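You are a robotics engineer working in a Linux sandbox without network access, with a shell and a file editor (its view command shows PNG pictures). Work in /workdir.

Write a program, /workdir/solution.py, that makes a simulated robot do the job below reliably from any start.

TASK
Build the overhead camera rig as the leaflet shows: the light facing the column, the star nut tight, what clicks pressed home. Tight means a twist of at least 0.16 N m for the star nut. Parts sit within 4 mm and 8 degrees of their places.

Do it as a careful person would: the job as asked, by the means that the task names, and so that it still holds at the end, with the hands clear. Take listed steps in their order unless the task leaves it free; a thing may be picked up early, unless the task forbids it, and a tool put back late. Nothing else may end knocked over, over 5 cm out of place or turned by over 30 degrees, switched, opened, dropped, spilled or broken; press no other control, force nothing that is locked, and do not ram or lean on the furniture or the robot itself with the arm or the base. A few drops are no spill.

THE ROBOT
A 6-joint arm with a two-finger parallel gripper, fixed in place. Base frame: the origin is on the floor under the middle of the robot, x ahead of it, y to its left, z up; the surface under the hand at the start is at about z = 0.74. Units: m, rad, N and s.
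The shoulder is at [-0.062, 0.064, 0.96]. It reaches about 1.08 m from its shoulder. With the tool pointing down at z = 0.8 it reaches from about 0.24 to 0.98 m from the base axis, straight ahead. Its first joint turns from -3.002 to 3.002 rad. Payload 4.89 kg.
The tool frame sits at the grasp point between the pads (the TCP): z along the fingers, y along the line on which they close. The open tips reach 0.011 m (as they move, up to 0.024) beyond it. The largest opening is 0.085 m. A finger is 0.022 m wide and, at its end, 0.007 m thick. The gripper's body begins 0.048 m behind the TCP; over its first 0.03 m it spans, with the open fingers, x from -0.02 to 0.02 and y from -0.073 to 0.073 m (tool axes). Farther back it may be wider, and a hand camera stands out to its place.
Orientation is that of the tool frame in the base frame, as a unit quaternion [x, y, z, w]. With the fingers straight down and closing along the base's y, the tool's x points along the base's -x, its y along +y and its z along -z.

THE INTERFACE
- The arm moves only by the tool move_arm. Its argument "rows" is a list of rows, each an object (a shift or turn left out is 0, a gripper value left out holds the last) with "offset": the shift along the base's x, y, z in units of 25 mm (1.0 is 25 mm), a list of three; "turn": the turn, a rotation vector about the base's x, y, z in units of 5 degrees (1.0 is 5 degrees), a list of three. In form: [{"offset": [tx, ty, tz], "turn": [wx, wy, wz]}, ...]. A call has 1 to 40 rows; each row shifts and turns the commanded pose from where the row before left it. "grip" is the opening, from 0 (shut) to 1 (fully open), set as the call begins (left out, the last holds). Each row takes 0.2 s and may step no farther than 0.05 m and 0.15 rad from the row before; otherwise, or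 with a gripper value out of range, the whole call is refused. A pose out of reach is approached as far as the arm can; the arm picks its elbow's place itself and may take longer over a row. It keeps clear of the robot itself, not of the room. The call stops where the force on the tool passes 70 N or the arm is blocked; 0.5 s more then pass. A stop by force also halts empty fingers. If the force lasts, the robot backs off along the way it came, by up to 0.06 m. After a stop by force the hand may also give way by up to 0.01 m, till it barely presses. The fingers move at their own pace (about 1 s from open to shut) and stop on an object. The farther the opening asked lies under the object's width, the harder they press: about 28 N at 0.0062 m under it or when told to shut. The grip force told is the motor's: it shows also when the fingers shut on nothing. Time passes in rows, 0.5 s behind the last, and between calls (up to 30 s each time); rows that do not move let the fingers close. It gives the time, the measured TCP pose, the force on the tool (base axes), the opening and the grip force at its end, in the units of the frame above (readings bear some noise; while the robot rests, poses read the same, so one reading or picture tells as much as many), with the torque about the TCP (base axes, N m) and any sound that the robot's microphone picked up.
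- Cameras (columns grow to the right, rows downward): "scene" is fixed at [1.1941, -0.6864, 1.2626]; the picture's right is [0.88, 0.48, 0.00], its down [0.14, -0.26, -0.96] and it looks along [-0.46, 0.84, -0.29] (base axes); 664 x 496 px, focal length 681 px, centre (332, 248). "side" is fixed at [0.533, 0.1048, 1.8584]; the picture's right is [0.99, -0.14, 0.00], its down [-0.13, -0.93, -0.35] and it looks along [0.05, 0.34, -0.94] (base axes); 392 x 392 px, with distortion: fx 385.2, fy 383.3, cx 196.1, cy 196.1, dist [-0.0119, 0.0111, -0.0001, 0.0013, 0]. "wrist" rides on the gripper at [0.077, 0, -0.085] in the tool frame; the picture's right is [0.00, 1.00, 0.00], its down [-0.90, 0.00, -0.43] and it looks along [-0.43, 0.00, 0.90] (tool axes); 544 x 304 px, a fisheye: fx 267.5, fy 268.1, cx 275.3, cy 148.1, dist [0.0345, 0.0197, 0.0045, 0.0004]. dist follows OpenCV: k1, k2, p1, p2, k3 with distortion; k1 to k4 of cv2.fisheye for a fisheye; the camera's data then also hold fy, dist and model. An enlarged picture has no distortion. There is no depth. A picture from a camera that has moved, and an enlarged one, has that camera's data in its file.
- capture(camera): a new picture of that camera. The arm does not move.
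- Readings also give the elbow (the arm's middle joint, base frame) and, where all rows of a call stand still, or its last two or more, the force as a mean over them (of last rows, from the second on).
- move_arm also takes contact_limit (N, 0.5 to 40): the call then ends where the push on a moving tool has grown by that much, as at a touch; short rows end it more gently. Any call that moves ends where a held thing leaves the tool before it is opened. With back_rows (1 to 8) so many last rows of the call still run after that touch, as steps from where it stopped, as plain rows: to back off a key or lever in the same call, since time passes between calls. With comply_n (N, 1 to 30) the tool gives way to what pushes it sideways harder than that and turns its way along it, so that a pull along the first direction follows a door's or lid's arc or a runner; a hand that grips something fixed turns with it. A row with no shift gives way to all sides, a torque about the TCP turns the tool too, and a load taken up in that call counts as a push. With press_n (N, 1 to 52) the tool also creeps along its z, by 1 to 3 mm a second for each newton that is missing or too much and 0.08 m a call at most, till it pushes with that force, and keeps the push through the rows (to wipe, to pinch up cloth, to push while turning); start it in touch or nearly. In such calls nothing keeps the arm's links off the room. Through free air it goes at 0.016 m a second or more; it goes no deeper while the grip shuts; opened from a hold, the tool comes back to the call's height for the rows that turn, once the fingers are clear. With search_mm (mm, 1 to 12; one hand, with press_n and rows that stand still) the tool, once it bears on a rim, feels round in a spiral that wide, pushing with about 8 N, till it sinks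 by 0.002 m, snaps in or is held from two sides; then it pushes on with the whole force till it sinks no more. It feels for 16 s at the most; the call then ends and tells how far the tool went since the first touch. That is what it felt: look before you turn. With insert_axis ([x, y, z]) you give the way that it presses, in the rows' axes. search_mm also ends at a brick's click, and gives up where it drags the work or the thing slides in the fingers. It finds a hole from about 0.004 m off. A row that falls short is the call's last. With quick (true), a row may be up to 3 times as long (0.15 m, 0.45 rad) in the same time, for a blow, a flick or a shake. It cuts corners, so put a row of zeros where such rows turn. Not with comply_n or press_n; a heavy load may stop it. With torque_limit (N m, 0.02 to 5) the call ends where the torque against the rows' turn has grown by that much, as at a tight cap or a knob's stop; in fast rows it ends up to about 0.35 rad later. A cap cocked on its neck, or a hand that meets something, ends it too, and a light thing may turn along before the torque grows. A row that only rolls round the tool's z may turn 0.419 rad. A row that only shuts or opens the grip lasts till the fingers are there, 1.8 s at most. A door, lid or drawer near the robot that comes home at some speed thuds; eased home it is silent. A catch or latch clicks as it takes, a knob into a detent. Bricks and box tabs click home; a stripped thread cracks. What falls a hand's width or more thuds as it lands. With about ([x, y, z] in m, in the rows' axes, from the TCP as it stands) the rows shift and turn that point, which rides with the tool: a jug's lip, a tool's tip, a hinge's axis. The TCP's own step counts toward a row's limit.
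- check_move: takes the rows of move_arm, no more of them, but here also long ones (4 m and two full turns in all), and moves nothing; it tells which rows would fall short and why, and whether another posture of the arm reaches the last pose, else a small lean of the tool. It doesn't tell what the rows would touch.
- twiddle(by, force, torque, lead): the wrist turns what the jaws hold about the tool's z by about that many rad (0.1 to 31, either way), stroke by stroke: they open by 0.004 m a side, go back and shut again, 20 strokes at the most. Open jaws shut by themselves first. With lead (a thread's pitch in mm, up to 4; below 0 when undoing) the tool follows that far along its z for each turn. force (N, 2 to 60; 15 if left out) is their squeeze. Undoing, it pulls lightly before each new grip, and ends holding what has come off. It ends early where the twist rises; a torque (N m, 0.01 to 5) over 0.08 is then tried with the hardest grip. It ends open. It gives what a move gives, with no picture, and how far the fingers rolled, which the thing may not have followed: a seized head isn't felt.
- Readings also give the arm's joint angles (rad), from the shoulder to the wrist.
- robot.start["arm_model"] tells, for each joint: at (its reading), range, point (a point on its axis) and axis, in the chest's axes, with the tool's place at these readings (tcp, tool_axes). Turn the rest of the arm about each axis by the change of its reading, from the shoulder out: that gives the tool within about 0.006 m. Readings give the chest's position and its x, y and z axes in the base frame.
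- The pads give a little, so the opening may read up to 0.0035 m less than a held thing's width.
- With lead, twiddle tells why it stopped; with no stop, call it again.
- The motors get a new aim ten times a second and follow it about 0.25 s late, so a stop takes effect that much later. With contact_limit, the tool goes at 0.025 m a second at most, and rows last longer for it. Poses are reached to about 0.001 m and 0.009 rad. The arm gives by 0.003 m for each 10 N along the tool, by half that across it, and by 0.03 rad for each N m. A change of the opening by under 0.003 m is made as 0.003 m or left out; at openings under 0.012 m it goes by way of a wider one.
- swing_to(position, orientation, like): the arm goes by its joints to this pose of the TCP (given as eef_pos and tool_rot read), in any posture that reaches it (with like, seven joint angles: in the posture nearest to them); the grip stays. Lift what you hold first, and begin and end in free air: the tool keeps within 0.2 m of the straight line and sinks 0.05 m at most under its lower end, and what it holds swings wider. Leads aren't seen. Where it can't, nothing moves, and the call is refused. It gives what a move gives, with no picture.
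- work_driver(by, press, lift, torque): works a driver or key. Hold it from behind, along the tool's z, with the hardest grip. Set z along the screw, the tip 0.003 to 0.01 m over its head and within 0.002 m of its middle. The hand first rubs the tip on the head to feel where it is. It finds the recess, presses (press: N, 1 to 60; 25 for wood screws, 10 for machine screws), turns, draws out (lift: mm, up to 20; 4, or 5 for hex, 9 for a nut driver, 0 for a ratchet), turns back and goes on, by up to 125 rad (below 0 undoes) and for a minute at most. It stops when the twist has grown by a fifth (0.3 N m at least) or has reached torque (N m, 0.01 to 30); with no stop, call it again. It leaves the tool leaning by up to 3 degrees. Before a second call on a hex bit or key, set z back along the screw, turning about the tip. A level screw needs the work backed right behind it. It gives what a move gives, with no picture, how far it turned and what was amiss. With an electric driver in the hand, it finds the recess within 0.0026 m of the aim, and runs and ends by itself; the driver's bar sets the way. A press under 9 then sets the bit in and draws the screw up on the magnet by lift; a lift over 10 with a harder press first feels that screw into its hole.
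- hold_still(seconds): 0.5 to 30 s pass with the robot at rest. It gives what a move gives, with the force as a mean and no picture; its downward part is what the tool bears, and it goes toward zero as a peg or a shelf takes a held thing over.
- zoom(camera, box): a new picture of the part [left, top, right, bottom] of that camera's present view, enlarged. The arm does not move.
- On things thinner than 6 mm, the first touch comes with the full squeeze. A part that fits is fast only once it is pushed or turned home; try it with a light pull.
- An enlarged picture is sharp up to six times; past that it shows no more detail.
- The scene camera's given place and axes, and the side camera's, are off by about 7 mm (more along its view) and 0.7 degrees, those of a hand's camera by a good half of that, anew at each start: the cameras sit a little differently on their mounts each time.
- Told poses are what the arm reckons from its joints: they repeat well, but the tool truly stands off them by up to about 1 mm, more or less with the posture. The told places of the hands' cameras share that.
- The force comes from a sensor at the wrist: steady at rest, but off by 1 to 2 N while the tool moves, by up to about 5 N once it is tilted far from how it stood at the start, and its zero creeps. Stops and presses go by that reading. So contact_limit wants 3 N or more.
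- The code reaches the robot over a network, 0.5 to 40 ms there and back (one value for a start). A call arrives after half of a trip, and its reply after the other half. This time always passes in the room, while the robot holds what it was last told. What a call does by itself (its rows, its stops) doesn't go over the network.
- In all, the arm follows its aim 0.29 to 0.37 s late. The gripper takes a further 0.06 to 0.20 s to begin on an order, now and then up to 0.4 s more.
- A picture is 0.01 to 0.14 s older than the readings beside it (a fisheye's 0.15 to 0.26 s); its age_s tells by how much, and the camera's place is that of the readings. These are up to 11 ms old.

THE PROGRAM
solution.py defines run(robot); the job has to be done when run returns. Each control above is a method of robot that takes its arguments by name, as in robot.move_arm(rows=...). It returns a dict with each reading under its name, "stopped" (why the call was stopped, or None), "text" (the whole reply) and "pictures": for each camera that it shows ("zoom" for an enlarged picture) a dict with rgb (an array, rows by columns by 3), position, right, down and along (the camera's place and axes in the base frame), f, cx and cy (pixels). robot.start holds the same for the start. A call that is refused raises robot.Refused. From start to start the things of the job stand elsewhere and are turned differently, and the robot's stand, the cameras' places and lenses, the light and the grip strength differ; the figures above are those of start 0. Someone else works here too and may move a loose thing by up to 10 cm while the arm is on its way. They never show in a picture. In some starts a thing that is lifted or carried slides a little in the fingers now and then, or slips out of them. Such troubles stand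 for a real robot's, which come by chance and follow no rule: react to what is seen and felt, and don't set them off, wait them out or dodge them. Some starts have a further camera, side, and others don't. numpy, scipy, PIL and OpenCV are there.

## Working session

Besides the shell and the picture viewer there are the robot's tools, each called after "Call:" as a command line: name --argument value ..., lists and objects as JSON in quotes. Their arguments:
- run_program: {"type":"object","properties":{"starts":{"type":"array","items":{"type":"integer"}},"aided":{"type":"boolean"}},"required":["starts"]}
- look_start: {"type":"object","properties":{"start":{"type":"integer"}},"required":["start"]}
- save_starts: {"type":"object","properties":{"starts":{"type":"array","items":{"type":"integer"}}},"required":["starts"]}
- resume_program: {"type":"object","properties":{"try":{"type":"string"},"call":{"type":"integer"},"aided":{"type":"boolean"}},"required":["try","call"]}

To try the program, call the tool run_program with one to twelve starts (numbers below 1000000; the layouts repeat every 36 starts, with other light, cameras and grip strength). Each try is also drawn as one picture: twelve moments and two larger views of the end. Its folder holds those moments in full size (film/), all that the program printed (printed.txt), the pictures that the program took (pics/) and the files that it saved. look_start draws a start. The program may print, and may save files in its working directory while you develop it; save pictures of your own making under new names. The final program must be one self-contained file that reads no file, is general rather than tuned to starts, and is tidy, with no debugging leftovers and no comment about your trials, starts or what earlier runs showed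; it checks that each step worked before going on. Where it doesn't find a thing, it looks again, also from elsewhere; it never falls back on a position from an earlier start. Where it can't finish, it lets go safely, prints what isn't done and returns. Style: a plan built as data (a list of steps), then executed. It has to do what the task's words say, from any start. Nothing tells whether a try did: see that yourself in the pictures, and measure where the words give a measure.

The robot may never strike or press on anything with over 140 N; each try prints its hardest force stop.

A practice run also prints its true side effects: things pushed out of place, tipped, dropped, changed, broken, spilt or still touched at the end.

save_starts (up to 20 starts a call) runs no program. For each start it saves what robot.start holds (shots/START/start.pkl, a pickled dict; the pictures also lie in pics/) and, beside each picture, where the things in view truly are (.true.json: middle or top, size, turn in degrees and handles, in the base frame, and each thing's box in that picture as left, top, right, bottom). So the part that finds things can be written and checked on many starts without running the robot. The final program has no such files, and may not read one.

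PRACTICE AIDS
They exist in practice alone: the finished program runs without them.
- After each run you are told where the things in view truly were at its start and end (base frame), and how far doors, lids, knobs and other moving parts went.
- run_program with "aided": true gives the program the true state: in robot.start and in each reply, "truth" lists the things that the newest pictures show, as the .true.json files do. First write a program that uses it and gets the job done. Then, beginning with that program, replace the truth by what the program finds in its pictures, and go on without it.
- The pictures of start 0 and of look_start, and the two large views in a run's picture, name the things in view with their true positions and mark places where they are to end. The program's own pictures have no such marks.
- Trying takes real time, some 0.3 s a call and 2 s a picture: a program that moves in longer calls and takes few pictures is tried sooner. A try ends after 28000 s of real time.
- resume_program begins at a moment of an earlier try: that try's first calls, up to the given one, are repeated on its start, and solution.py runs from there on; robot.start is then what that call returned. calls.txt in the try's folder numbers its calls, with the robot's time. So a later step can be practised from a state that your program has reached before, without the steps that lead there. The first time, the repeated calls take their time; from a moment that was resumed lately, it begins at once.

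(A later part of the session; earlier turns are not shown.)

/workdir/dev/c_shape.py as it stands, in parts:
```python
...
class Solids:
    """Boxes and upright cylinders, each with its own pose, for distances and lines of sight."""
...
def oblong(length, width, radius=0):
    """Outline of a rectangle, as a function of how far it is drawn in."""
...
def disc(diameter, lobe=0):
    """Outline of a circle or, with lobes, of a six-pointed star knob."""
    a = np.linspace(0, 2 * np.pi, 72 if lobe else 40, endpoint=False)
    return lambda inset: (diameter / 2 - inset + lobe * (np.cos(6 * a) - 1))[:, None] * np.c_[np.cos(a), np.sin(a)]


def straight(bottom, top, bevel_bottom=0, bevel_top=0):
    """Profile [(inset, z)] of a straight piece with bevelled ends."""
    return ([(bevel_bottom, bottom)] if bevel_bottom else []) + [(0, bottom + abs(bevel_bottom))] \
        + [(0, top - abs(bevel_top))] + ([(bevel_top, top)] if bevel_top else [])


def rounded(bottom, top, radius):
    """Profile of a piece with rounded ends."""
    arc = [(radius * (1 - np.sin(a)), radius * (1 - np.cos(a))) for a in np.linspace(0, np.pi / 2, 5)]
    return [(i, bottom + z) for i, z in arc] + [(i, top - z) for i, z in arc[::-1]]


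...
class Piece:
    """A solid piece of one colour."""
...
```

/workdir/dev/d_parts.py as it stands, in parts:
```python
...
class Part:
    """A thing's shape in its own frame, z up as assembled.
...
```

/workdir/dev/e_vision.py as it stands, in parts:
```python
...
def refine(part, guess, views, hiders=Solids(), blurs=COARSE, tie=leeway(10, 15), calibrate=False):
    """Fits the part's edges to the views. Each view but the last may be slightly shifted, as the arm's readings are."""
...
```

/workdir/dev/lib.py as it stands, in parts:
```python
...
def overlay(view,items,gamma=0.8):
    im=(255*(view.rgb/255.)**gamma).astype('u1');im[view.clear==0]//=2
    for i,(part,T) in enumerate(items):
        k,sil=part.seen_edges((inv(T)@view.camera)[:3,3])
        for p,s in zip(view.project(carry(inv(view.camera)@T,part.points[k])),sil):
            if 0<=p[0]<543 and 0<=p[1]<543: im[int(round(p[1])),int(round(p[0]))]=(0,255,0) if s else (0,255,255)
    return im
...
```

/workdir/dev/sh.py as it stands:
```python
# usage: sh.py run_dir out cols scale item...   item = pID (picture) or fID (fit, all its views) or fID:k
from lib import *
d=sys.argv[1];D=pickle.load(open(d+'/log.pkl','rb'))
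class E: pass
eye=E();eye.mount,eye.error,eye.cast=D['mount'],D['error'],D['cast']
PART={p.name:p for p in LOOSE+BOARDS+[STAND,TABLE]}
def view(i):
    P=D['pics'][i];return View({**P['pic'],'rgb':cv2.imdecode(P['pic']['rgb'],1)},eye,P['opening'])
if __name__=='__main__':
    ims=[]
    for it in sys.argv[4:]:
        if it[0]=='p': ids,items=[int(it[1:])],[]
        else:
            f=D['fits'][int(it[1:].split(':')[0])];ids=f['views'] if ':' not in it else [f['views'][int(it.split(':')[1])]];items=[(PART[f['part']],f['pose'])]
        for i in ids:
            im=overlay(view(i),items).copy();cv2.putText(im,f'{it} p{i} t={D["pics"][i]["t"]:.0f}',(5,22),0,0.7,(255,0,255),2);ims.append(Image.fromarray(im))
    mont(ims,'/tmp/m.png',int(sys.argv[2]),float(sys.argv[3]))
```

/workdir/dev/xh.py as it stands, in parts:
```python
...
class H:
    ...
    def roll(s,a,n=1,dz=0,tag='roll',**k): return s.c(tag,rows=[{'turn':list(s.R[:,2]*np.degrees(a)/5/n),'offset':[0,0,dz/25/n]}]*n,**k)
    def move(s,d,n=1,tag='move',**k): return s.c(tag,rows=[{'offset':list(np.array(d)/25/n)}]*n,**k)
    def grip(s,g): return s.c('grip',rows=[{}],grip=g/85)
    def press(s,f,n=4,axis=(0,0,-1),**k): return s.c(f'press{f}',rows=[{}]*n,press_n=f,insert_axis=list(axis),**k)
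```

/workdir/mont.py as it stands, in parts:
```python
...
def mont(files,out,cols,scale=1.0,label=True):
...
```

```bash
cd /workdir && cat dev/xh.py > solution.py; cat >> solution.py <<'E'
def run(robot):
    h=H(robot)
    ax=np.array([np.cos(np.radians(-48)),np.sin(np.radians(-48)),0])
    h.move((0,0,10),2);h.grip(0)
    h.move((0,0,-25),12,contact_limit=4)
    d=-np.cos(0.4)*np.array([0,0,1])-np.sin(0.4)*ax
    for f in (10,16,22,28,34,40): h.press(f,axis=d)
    h.press(1,6,axis=d)
    h.move((0,0,30),4)
    # counterweight
    h.move(np.array([527,513,1030])-h.p*1000,10);h.grip(20)
    h.move((0,0,-35),4)
    h.move((0,0,-20),12,contact_limit=4)
    d=-np.cos(0.33)*np.array([0,0,1])+np.sin(0.33)*ax
    for f in (10,16,22,28,34,40): h.press(f,axis=d)
    h.press(1,6,axis=d)
    h.move((0,0,40),4)
E
```

```text
(no output)
```

Call:
resume_program --try "runs/017_start4" --call 537

```text
start 4: the program ran to its end; ended at 804 s after 23 calls; force stops 0; side effects: none; picture: runs/021_start4/film.png
truly, at the start (base frame, m): slate stand middle [0.635, 0.394, 0.762], turned -48.0 degrees; red boom middle [0.359, 0.518, 0.775], turned -46.0 degrees; counterweight middle [0.364, 0.674, 0.762], turned 142.0 degrees; small camera middle [0.905, 0.255, 0.771], turned 138.0 degrees; black column middle [0.441, 0.664, 0.806], turned -46.0 degrees; silver column middle [0.51, 0.592, 0.798], turned -46.0 degrees; star nut middle [0.427, 0.563, 0.758], turned -177.0 degrees; battery pack middle [0.656, 0.091, 0.756], turned -173.0 degrees; microphone middle [0.493, 0.328, 0.751], turned 71.0 degrees; foam windscreen middle [0.798, 0.048, 0.768], turned 19.0 degrees; video light middle [0.833, 0.128, 0.758], turned 125.0 degrees; column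 board middle [0.417, 0.573, 0.748], turned -46.0 degrees; leaflet middle [0.699, 0.467, 1.05], turned -45.0 degrees
truly, at the end (base frame, m): slate stand middle [0.635, 0.393, 0.762], turned -48.0 degrees; red boom middle [0.595, 0.439, 0.945], turned -48.0 degrees; counterweight middle [0.528, 0.512, 0.947], turned 110.0 degrees; small camera middle [0.652, 0.376, 0.94], turned 133.0 degrees; black column middle [0.572, 0.464, 0.816], turned -48.0 degrees; silver column middle [0.572, 0.464, 0.904], turned -48.0 degrees; star nut middle [0.572, 0.464, 0.949], turned -168.0 degrees; battery pack middle [0.652, 0.376, 0.977], turned 133.0 degrees; microphone middle [0.493, 0.328, 0.751], turned 71.0 degrees; foam windscreen middle [0.798, 0.048, 0.768], turned 19.0 degrees; video light middle [0.833, 0.128, 0.758], turned 123.0 degrees; leaflet middle [0.699, 0.467, 1.05], turned -45.0 degrees; column board middle [0.417, 0.573, 0.748], turned -46.0 degrees
```

```bash
cd /workdir && cat $(ls -d runs/* | tail -1)/x.txt; cat dev/xh.py > solution.py; cat >> solution.py <<'E'
def run(robot):
    h=H(robot)
    h.roll(0.35,14)
    print(h.last['text'][-300:])
    h.move((0,0,-5),3,contact_limit=4)
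    print(h.last['text'][-500:])
E
```

```text
move [ 649.5 374.6 1024.9] q5=1.185 F[-0.2 0.1 0.4] M[ 0.  -0.06 -0.03] w=0.044 
grip [ 649.7 374.5 1024.7] q5=1.185 F[-0.42 0.29 0.57] M[-0.02 -0.1 -0.03] w=0.0 
move [ 650.2 374. 1008.6] q5=1.183 F[-0.7 0.6 2.2] M[-0.06 -0.1 -0.01] w=0.0 stopped in row 10: the force on the tool changed by as much as was ask 
press10 [ 649.  374.6 1007.8] q5=1.187 F[ 1.3 -1.7  6.76] M[-0.07 -0.12 0. ] w=0.0 
press16 [ 649.1 375.6 1006.7] q5=1.189 F[ 2.73 -4.31 12.25] M[-0.17 -0.12 0.07] w=0.0 
press22 [ 648.7 375.7 1006.4] q5=1.189 F[ 4.81 -6.09 18.75] M[-0.22 -0.15 0.07] w=0.0 
press28 [ 648.6 375.9 1006.5] q5=1.192 F[ 6.35 -8.26 24.6 ] M[-0.31 -0.21 0.06] w=0.0 
press34 [ 648.3 376.2 1006.6] q5=1.196 F[ 7.75 -9.7 29.9 ] M[-0.33 -0.18 0.05] w=0.0 
press40 [ 648.3 377.1 1006. ] q5=1.201 F[ 8.67 -11.98 34.92] M[-0.45 -0.31 0.05] w=0.0 ['heard: pop']
press1 [ 649.5 374.9 1008.8] q5=1.189 F[ 2.56 -2.34 10.12] M[-0.13 -0.15 -0.04] w=0.0 ['heard: snap']
move [ 648.9 374.8 1037.4] q5=1.189 F[-0.1 0.6 0.3] M[-0.06 -0.03 -0.02] w=0.0 
move [ 526.8 512.4 1029.9] q5=1.454 F[-0.5 0.3 0.1] M[-0.01 -0.09 -0.01] w=0.0 
grip [ 526.8 512.3 1029.8] q5=1.454 F[-0.45 0.09 0.13] M[ 0.01 -0.11 -0.02] w=0.02 
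move [527.2 512.6 995. ] q5=1.454 F[-0.5 0.5 0.8] M[-0.06 -0.08 -0.01] w=0.02 
move [527.2 513.1 984.3] q5=1.454 F[-0.6 0.  1.8] M[-0.03 -0.12 -0.01] w=0.02 stopped in row 9: the force on the tool changed by as much as was aske 
press10 [527.1 512.9 983.8] q5=1.454 F[-2.91 2.21 7.21] M[-0.05 0.  -0.06] w=0.02 
press16 [526.8 512.8 982.6] q5=1.454 F[-5.65 4.37 12.58] M[-0.13 0.09 -0.09] w=0.02 
press22 [527.1 512.9 982.2] q5=1.456 F[-8.12 5.67 18.25] M[-0.19 0.15 -0.14] w=0.0204 
press28 [527. 512.9 981.9] q5=1.454 F[-10.54  7.98 24. ] M[-0.21 0.18 -0.16] w=0.0204 
press34 [526.9 512.9 981.6] q5=1.454 F[-12.9  10.  29.42] M[-0.21 0.25 -0.19] w=0.0208 
press40 [526.9 512.9 981.4] q5=1.454 F[-15.47 11.45 34.36] M[-0.21 0.28 -0.21] w=0.0208 
press1 [527.5 512.3 983.9] q5=1.454 F[-3.34 2.63 8.77] M[-0.11 -0.11 0. ] w=0.02 
move [ 527.1 512.3 1023.7] q5=1.454 F[-0.6 0.  0. ] M[ 0.01 -0.1 -0.04] w=0.02 
```

Call:
resume_program --try "runs/017_start2" --call 284

```text
start 2: the program ran to its end; ended at 490 s after 2 calls; force stops 0; side effects: rig nut is still touched; picture: runs/022_start2/film.png
truly, at the start (base frame, m): slate stand middle [0.536, 0.476, 0.762], turned -40.0 degrees; red boom middle [0.197, 0.728, 0.775], turned 151.0 degrees; counterweight middle [0.389, 0.745, 0.762], turned 13.0 degrees; small camera middle [0.631, 0.178, 0.779], turned -34.0 degrees; black column middle [0.339, 0.758, 0.806], turned -45.0 degrees; silver column middle [0.409, 0.687, 0.798], turned -45.0 degrees; star nut middle [0.314, 0.825, 0.758], turned -30.0 degrees; battery pack middle [0.691, 0.255, 0.759], turned -43.0 degrees; microphone middle [0.481, 0.29, 0.751], turned -62.0 degrees; foam windscreen middle [0.824, 0.067, 0.758], turned -97.0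 degrees; video light middle [0.861, 0.22, 0.759], turned 44.0 degrees; leaflet middle [0.628, 0.538, 1.05], turned -45.0 degrees; column board middle [0.317, 0.666, 0.748], turned -45.0 degrees; camera board middle [0.717, 0.198, 0.748], turned -46.0 degrees
truly, at the end (base frame, m): slate stand middle [0.535, 0.476, 0.762], turned -40.0 degrees; red boom middle [0.488, 0.515, 0.945], turned -42.0 degrees; counterweight middle [0.389, 0.745, 0.762], turned 13.0 degrees; small camera middle [0.631, 0.178, 0.779], turned -34.0 degrees; black column middle [0.462, 0.537, 0.816], turned -132.0 degrees; silver column middle [0.462, 0.537, 0.903], turned -43.0 degrees; star nut middle [0.462, 0.537, 0.949], turned -38.0 degrees; battery pack middle [0.691, 0.255, 0.759], turned -43.0 degrees; microphone middle [0.481, 0.29, 0.751], turned -62.0 degrees; foam windscreen middle [0.824, 0.067, 0.758], turned -97.0 degrees; video light middle [0.861, 0.22, 0.759], turned 44.0 degrees; leaflet middle [0.628, 0.538, 1.05], turned -45.0 degrees; column board middle [0.317, 0.666, 0.748], turned -45.0 degrees

width: 0.0328
gripper_force: 38.7
joint angles: [0.726, 0.456, 0.0, 1.454, 1.911, 1.567, 2.426]
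elbow: [0.1951, 0.129, 1.342]
joints allow a turn about the tool's z of: [0.524, -5.411]
chest position: [0.0001, -0.0, 0.9599]
chest axes: [[1.0, 0.0, 0.0], [0.0, 1.0, 0.0], [0.0, 0.0, 1.0]]
heard: snap
002]
wrist_force: [0.3, 0.0, 0.0]
ft_torque: [0.03, 0.01, 0.07]
width: 0.0328
gripper_force: 38.4
joint angles: [0.726, 0.454, 0.0, 1.454, 1.911, 1.567, 2.424]
elbow: [0.1951, 0.129, 1.342]
joints allow a turn about the tool's z of: [0.524, -5.411]
chest position: [0.0001, -0.0, 0.9599]
chest axes: [[1.0, 0.0, 0.0], [0.0, 1.0, 0.0], [0.0, 0.0, 1.0]]
stopped in row 3: the force on the tool changed by as much as was asked; the commanded pose now lies on the row's line, as far along as the tool got
```

```bash
cd /workdir && python3 dev/sh.py runs/017_start0 3 0.85 f70 f79 f107; cat dev/xh.py > solution.py; cat >> solution.py <<'E'
def run(robot):
    h=H(robot)
    h.move((0,0,12),4)
    for i in range(16):
        h.move((0,0,1.5))
        if 'pop' in h.last['text']: break
    h.move((0,0,0))
E
```

```text
(no output)
```

View /tmp/m.png

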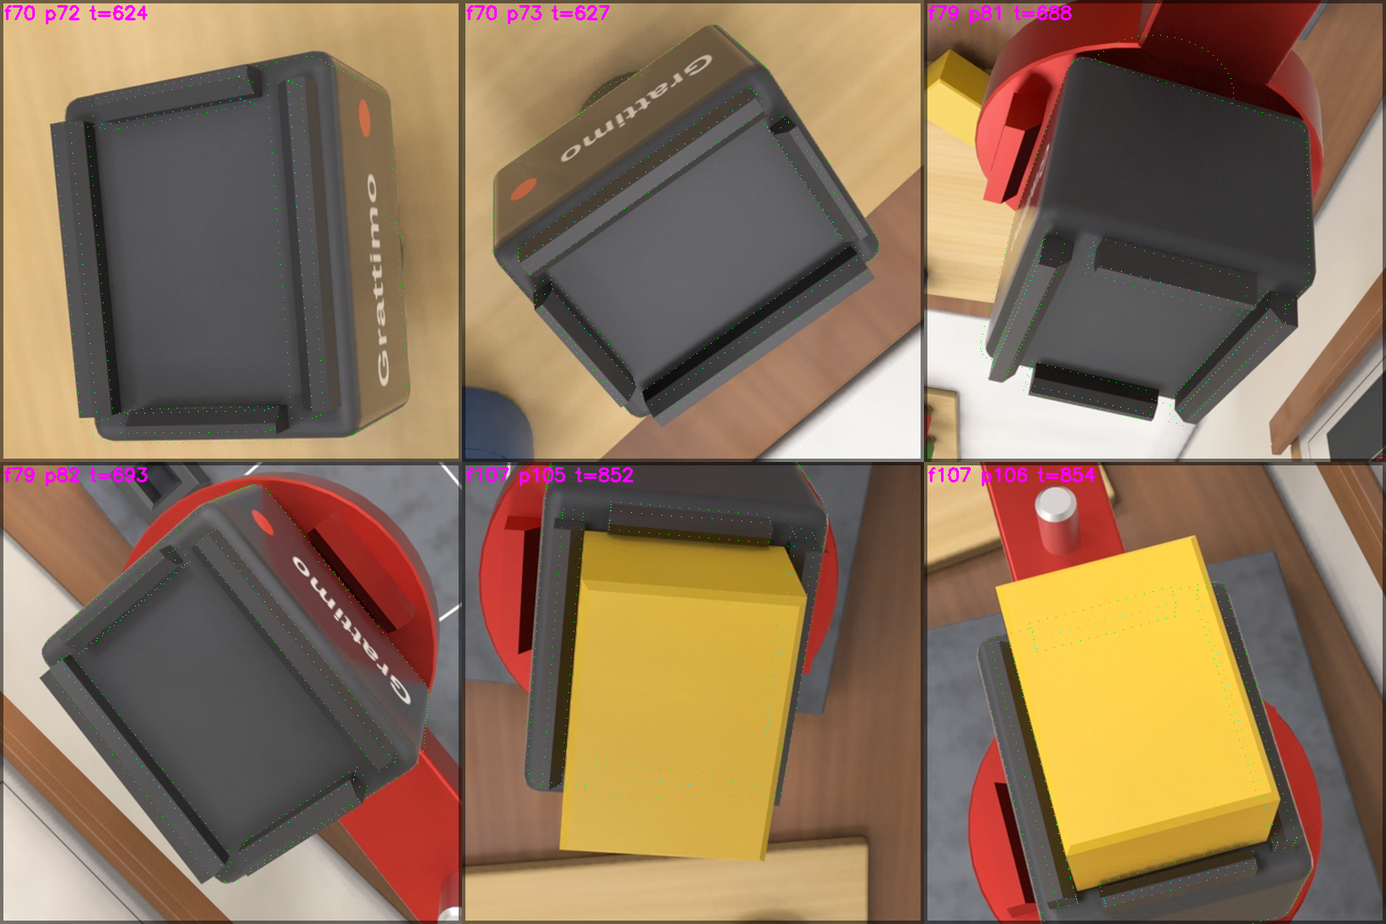

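Call:
resume_program --try "runs/020_start4" --call 326

```text
start 4: the program ran to its end; ended at 475 s after 7 calls; force stops 0; side effects: rig nut is still touched; picture: runs/023_start4/film.png
truly, at the start (base frame, m): slate stand middle [0.635, 0.394, 0.762], turned -48.0 degrees; red boom middle [0.359, 0.518, 0.775], turned -46.0 degrees; counterweight middle [0.364, 0.674, 0.762], turned 142.0 degrees; small camera middle [0.905, 0.255, 0.771], turned 138.0 degrees; black column middle [0.441, 0.664, 0.806], turned -46.0 degrees; silver column middle [0.51, 0.592, 0.798], turned -46.0 degrees; star nut middle [0.427, 0.563, 0.758], turned -177.0 degrees; battery pack middle [0.656, 0.091, 0.756], turned -173.0 degrees; microphone middle [0.493, 0.328, 0.751], turned 71.0 degrees; foam windscreen middle [0.798, 0.048, 0.768], turned 19.0 degrees; video light middle [0.833, 0.128, 0.758], turned 125.0 degrees; column board middle [0.417, 0.573, 0.748], turned -46.0 degrees; leaflet middle [0.699, 0.467, 1.05], turned -45.0 degrees
truly, at the end (base frame, m): slate stand middle [0.635, 0.394, 0.762], turned -48.0 degrees; red boom middle [0.593, 0.44, 0.951], turned -47.0 degrees; counterweight middle [0.364, 0.674, 0.762], turned 142.0 degrees; small camera middle [0.905, 0.255, 0.771], turned 138.0 degrees; black column middle [0.57, 0.465, 0.822], turned -46.0 degrees; silver column middle [0.57, 0.465, 0.909], turned -46.0 degrees; star nut middle [0.57, 0.465, 0.955], turned -158.0 degrees; battery pack middle [0.656, 0.091, 0.756], turned -173.0 degrees; microphone middle [0.493, 0.328, 0.751], turned 71.0 degrees; foam windscreen middle [0.798, 0.048, 0.768], turned 19.0 degrees; video light middle [0.833, 0.128, 0.758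], turned 125.0 degrees; leaflet middle [0.699, 0.467, 1.05], turned -45.0 degrees; column board middle [0.417, 0.573, 0.748], turned -46.0 degrees
```

```bash
cd /workdir && cat $(ls -d runs/* | tail -1)/x.txt
```

```text
move [570.8 465.4 972.3] q5=1.211 F[2.2 1.9 1.4] M[ 0.09 -0.28 0.02] w=0.0328 
move [570.7 465.6 972.3] q5=1.211 F[ 2.6 1. -1. ] M[ 0.11 -0.33 0.05] w=0.0328 
move [570.7 465.5 972.3] q5=1.211 F[ 3.3 1.3 -5.1] M[ 0.03 -0.31 0.09] w=0.0328 
move [570.7 465.5 972.3] q5=1.211 F[ 3.6 1.4 -6.8] M[ 0.06 -0.31 0.05] w=0.0328 
move [570.7 465.5 972.3] q5=1.211 F[ 4.4  1.7 -11.4] M[ 0.09 -0.31 0.04] w=0.0328 
move [569.4 465.1 978. ] q5=1.213 F[ 0.3 -0.3 -2.2] M[ 0.05 -0.13 -0.03] w=0.0328 ['heard: pop']
move [569.7 465.3 978. ] q5=1.213 F[ 0.5  0.04 -3.5 ] M[ 0.06 -0.1 -0.03] w=0.0328 
```

```bash
cd /workdir && cat > dev/q.py <<'E'
import sys;sys.argv=['x','runs/017_start0']
from sh import *
def rail(x0,x1,y0,y1,side):
    # side: outward direction index: inner face drawn in by inset
    def f(i):
        a,b,c,d=x0,x1,y0,y1
        if side==0: c+=i
        if side==1: d-=i
        if side==2: a+=i
        if side==3: b-=i
        return np.array([(b,d),(a,d),(a,c),(b,c)],float)
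    return f
def make(p):
    L,yi,yo,W,xi,xo,h,c,cz,bx,by,z0,z1,r,ld=p
    pr=[(0,z1),(0,z1+h-cz),(c,z1+h)]
    return Part('camera',[Piece(BLACK,oblong(bx,by,r),rounded(z0,z1,r)),Piece(BLACK,disc(ld),straight(0,z0,1.5)),
      Piece(BLACK,rail(-L/2,L/2,yi,yo,0),pr),Piece(BLACK,rail(-L/2,L/2,-yo,-yi,1),pr),Piece(BLACK,rail(xi,xo,-W/2,W/2,2),pr),Piece(BLACK,rail(-xo,-xi,-W/2,W/2,3),pr)],2)
sets=[([72,73,74],71),([81,82],79),([76],74),([75],73),([96,97],98)]
V=[([view(i) for i in ids],D['fits'][k]['pose']) for ids,k in sets]
def score(p,upd=False):
    P=make(p);tot=0
    for j,(v,T) in enumerate(V):
        f=refine(P,T,v,Solids(),np.array([1.5,1,0.7,0.5,0.4])*MM);tot+=f.quality*len(v)
        if upd: V[j]=(v,f.pose)
    return tot/9
best=None
for h in (5,6,7,8):
  for yo in (19,20,21):
    p=np.array([44,15.4,yo,24,21.4,yo+6,h,2,2,54,44,24.5,58.5,2.7,31.7],float);s=score(p);print(h,yo,round(s,3),end='; ')
    if best is None or s>best[0]: best=s,p
s,p=best;score(p,1)
for st in (1,1,0.5,0.3):
    for k in range(len(p)):
        for d in (st,-st):
            while True:
                q=p.copy();q[k]+=d*(2 if k in(0,3) else 1)
                if q[7]<=0.2 or q[8]<=0.2: break
                t=score(q)
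                if t>s+1e-3: s,p=t,q
                else: break
    s=score(p,1);print(round(s,3),p)
P=make(p);ims=[]
for v,T in V[:2]:
    for w in v[:2]: ims.append(Image.fromarray(overlay(w,[(P,T)])))
mont(ims,'/tmp/m.png',2,1.1)
E
cd dev && sed -i "s#runs/017#../runs/017#" q.py && timeout 560 python3 q.py
```

```text
5 19 0.558; 5 20 0.678; 5 21 0.531; 6 19 0.579; 6 20 0.618; 6 21 0.499; 7 19 0.54; 7 20 0.502; 7 21 0.455; 8 19 0.488; 8 20 0.468; 8 21 0.43; 0.699 [44.  15.4 20.  24.  21.4 25.   5.   2.   2.  54.  44.  24.5 58.5  2.7 31.7]
0.699 [44.  15.4 20.  24.  21.4 25.   5.   2.   2.  54.  44.  24.5 58.5  2.7 31.7]
0.704 [44.  15.4 20.  24.  21.4 25.   5.   2.   2.  53.5 43.5 24.5 58.5  2.7 31.7]
0.691 [44.  15.4 20.  24.  21.4 25.   5.   2.   2.  53.5 43.5 24.5 58.5  2.7 31.7]
```

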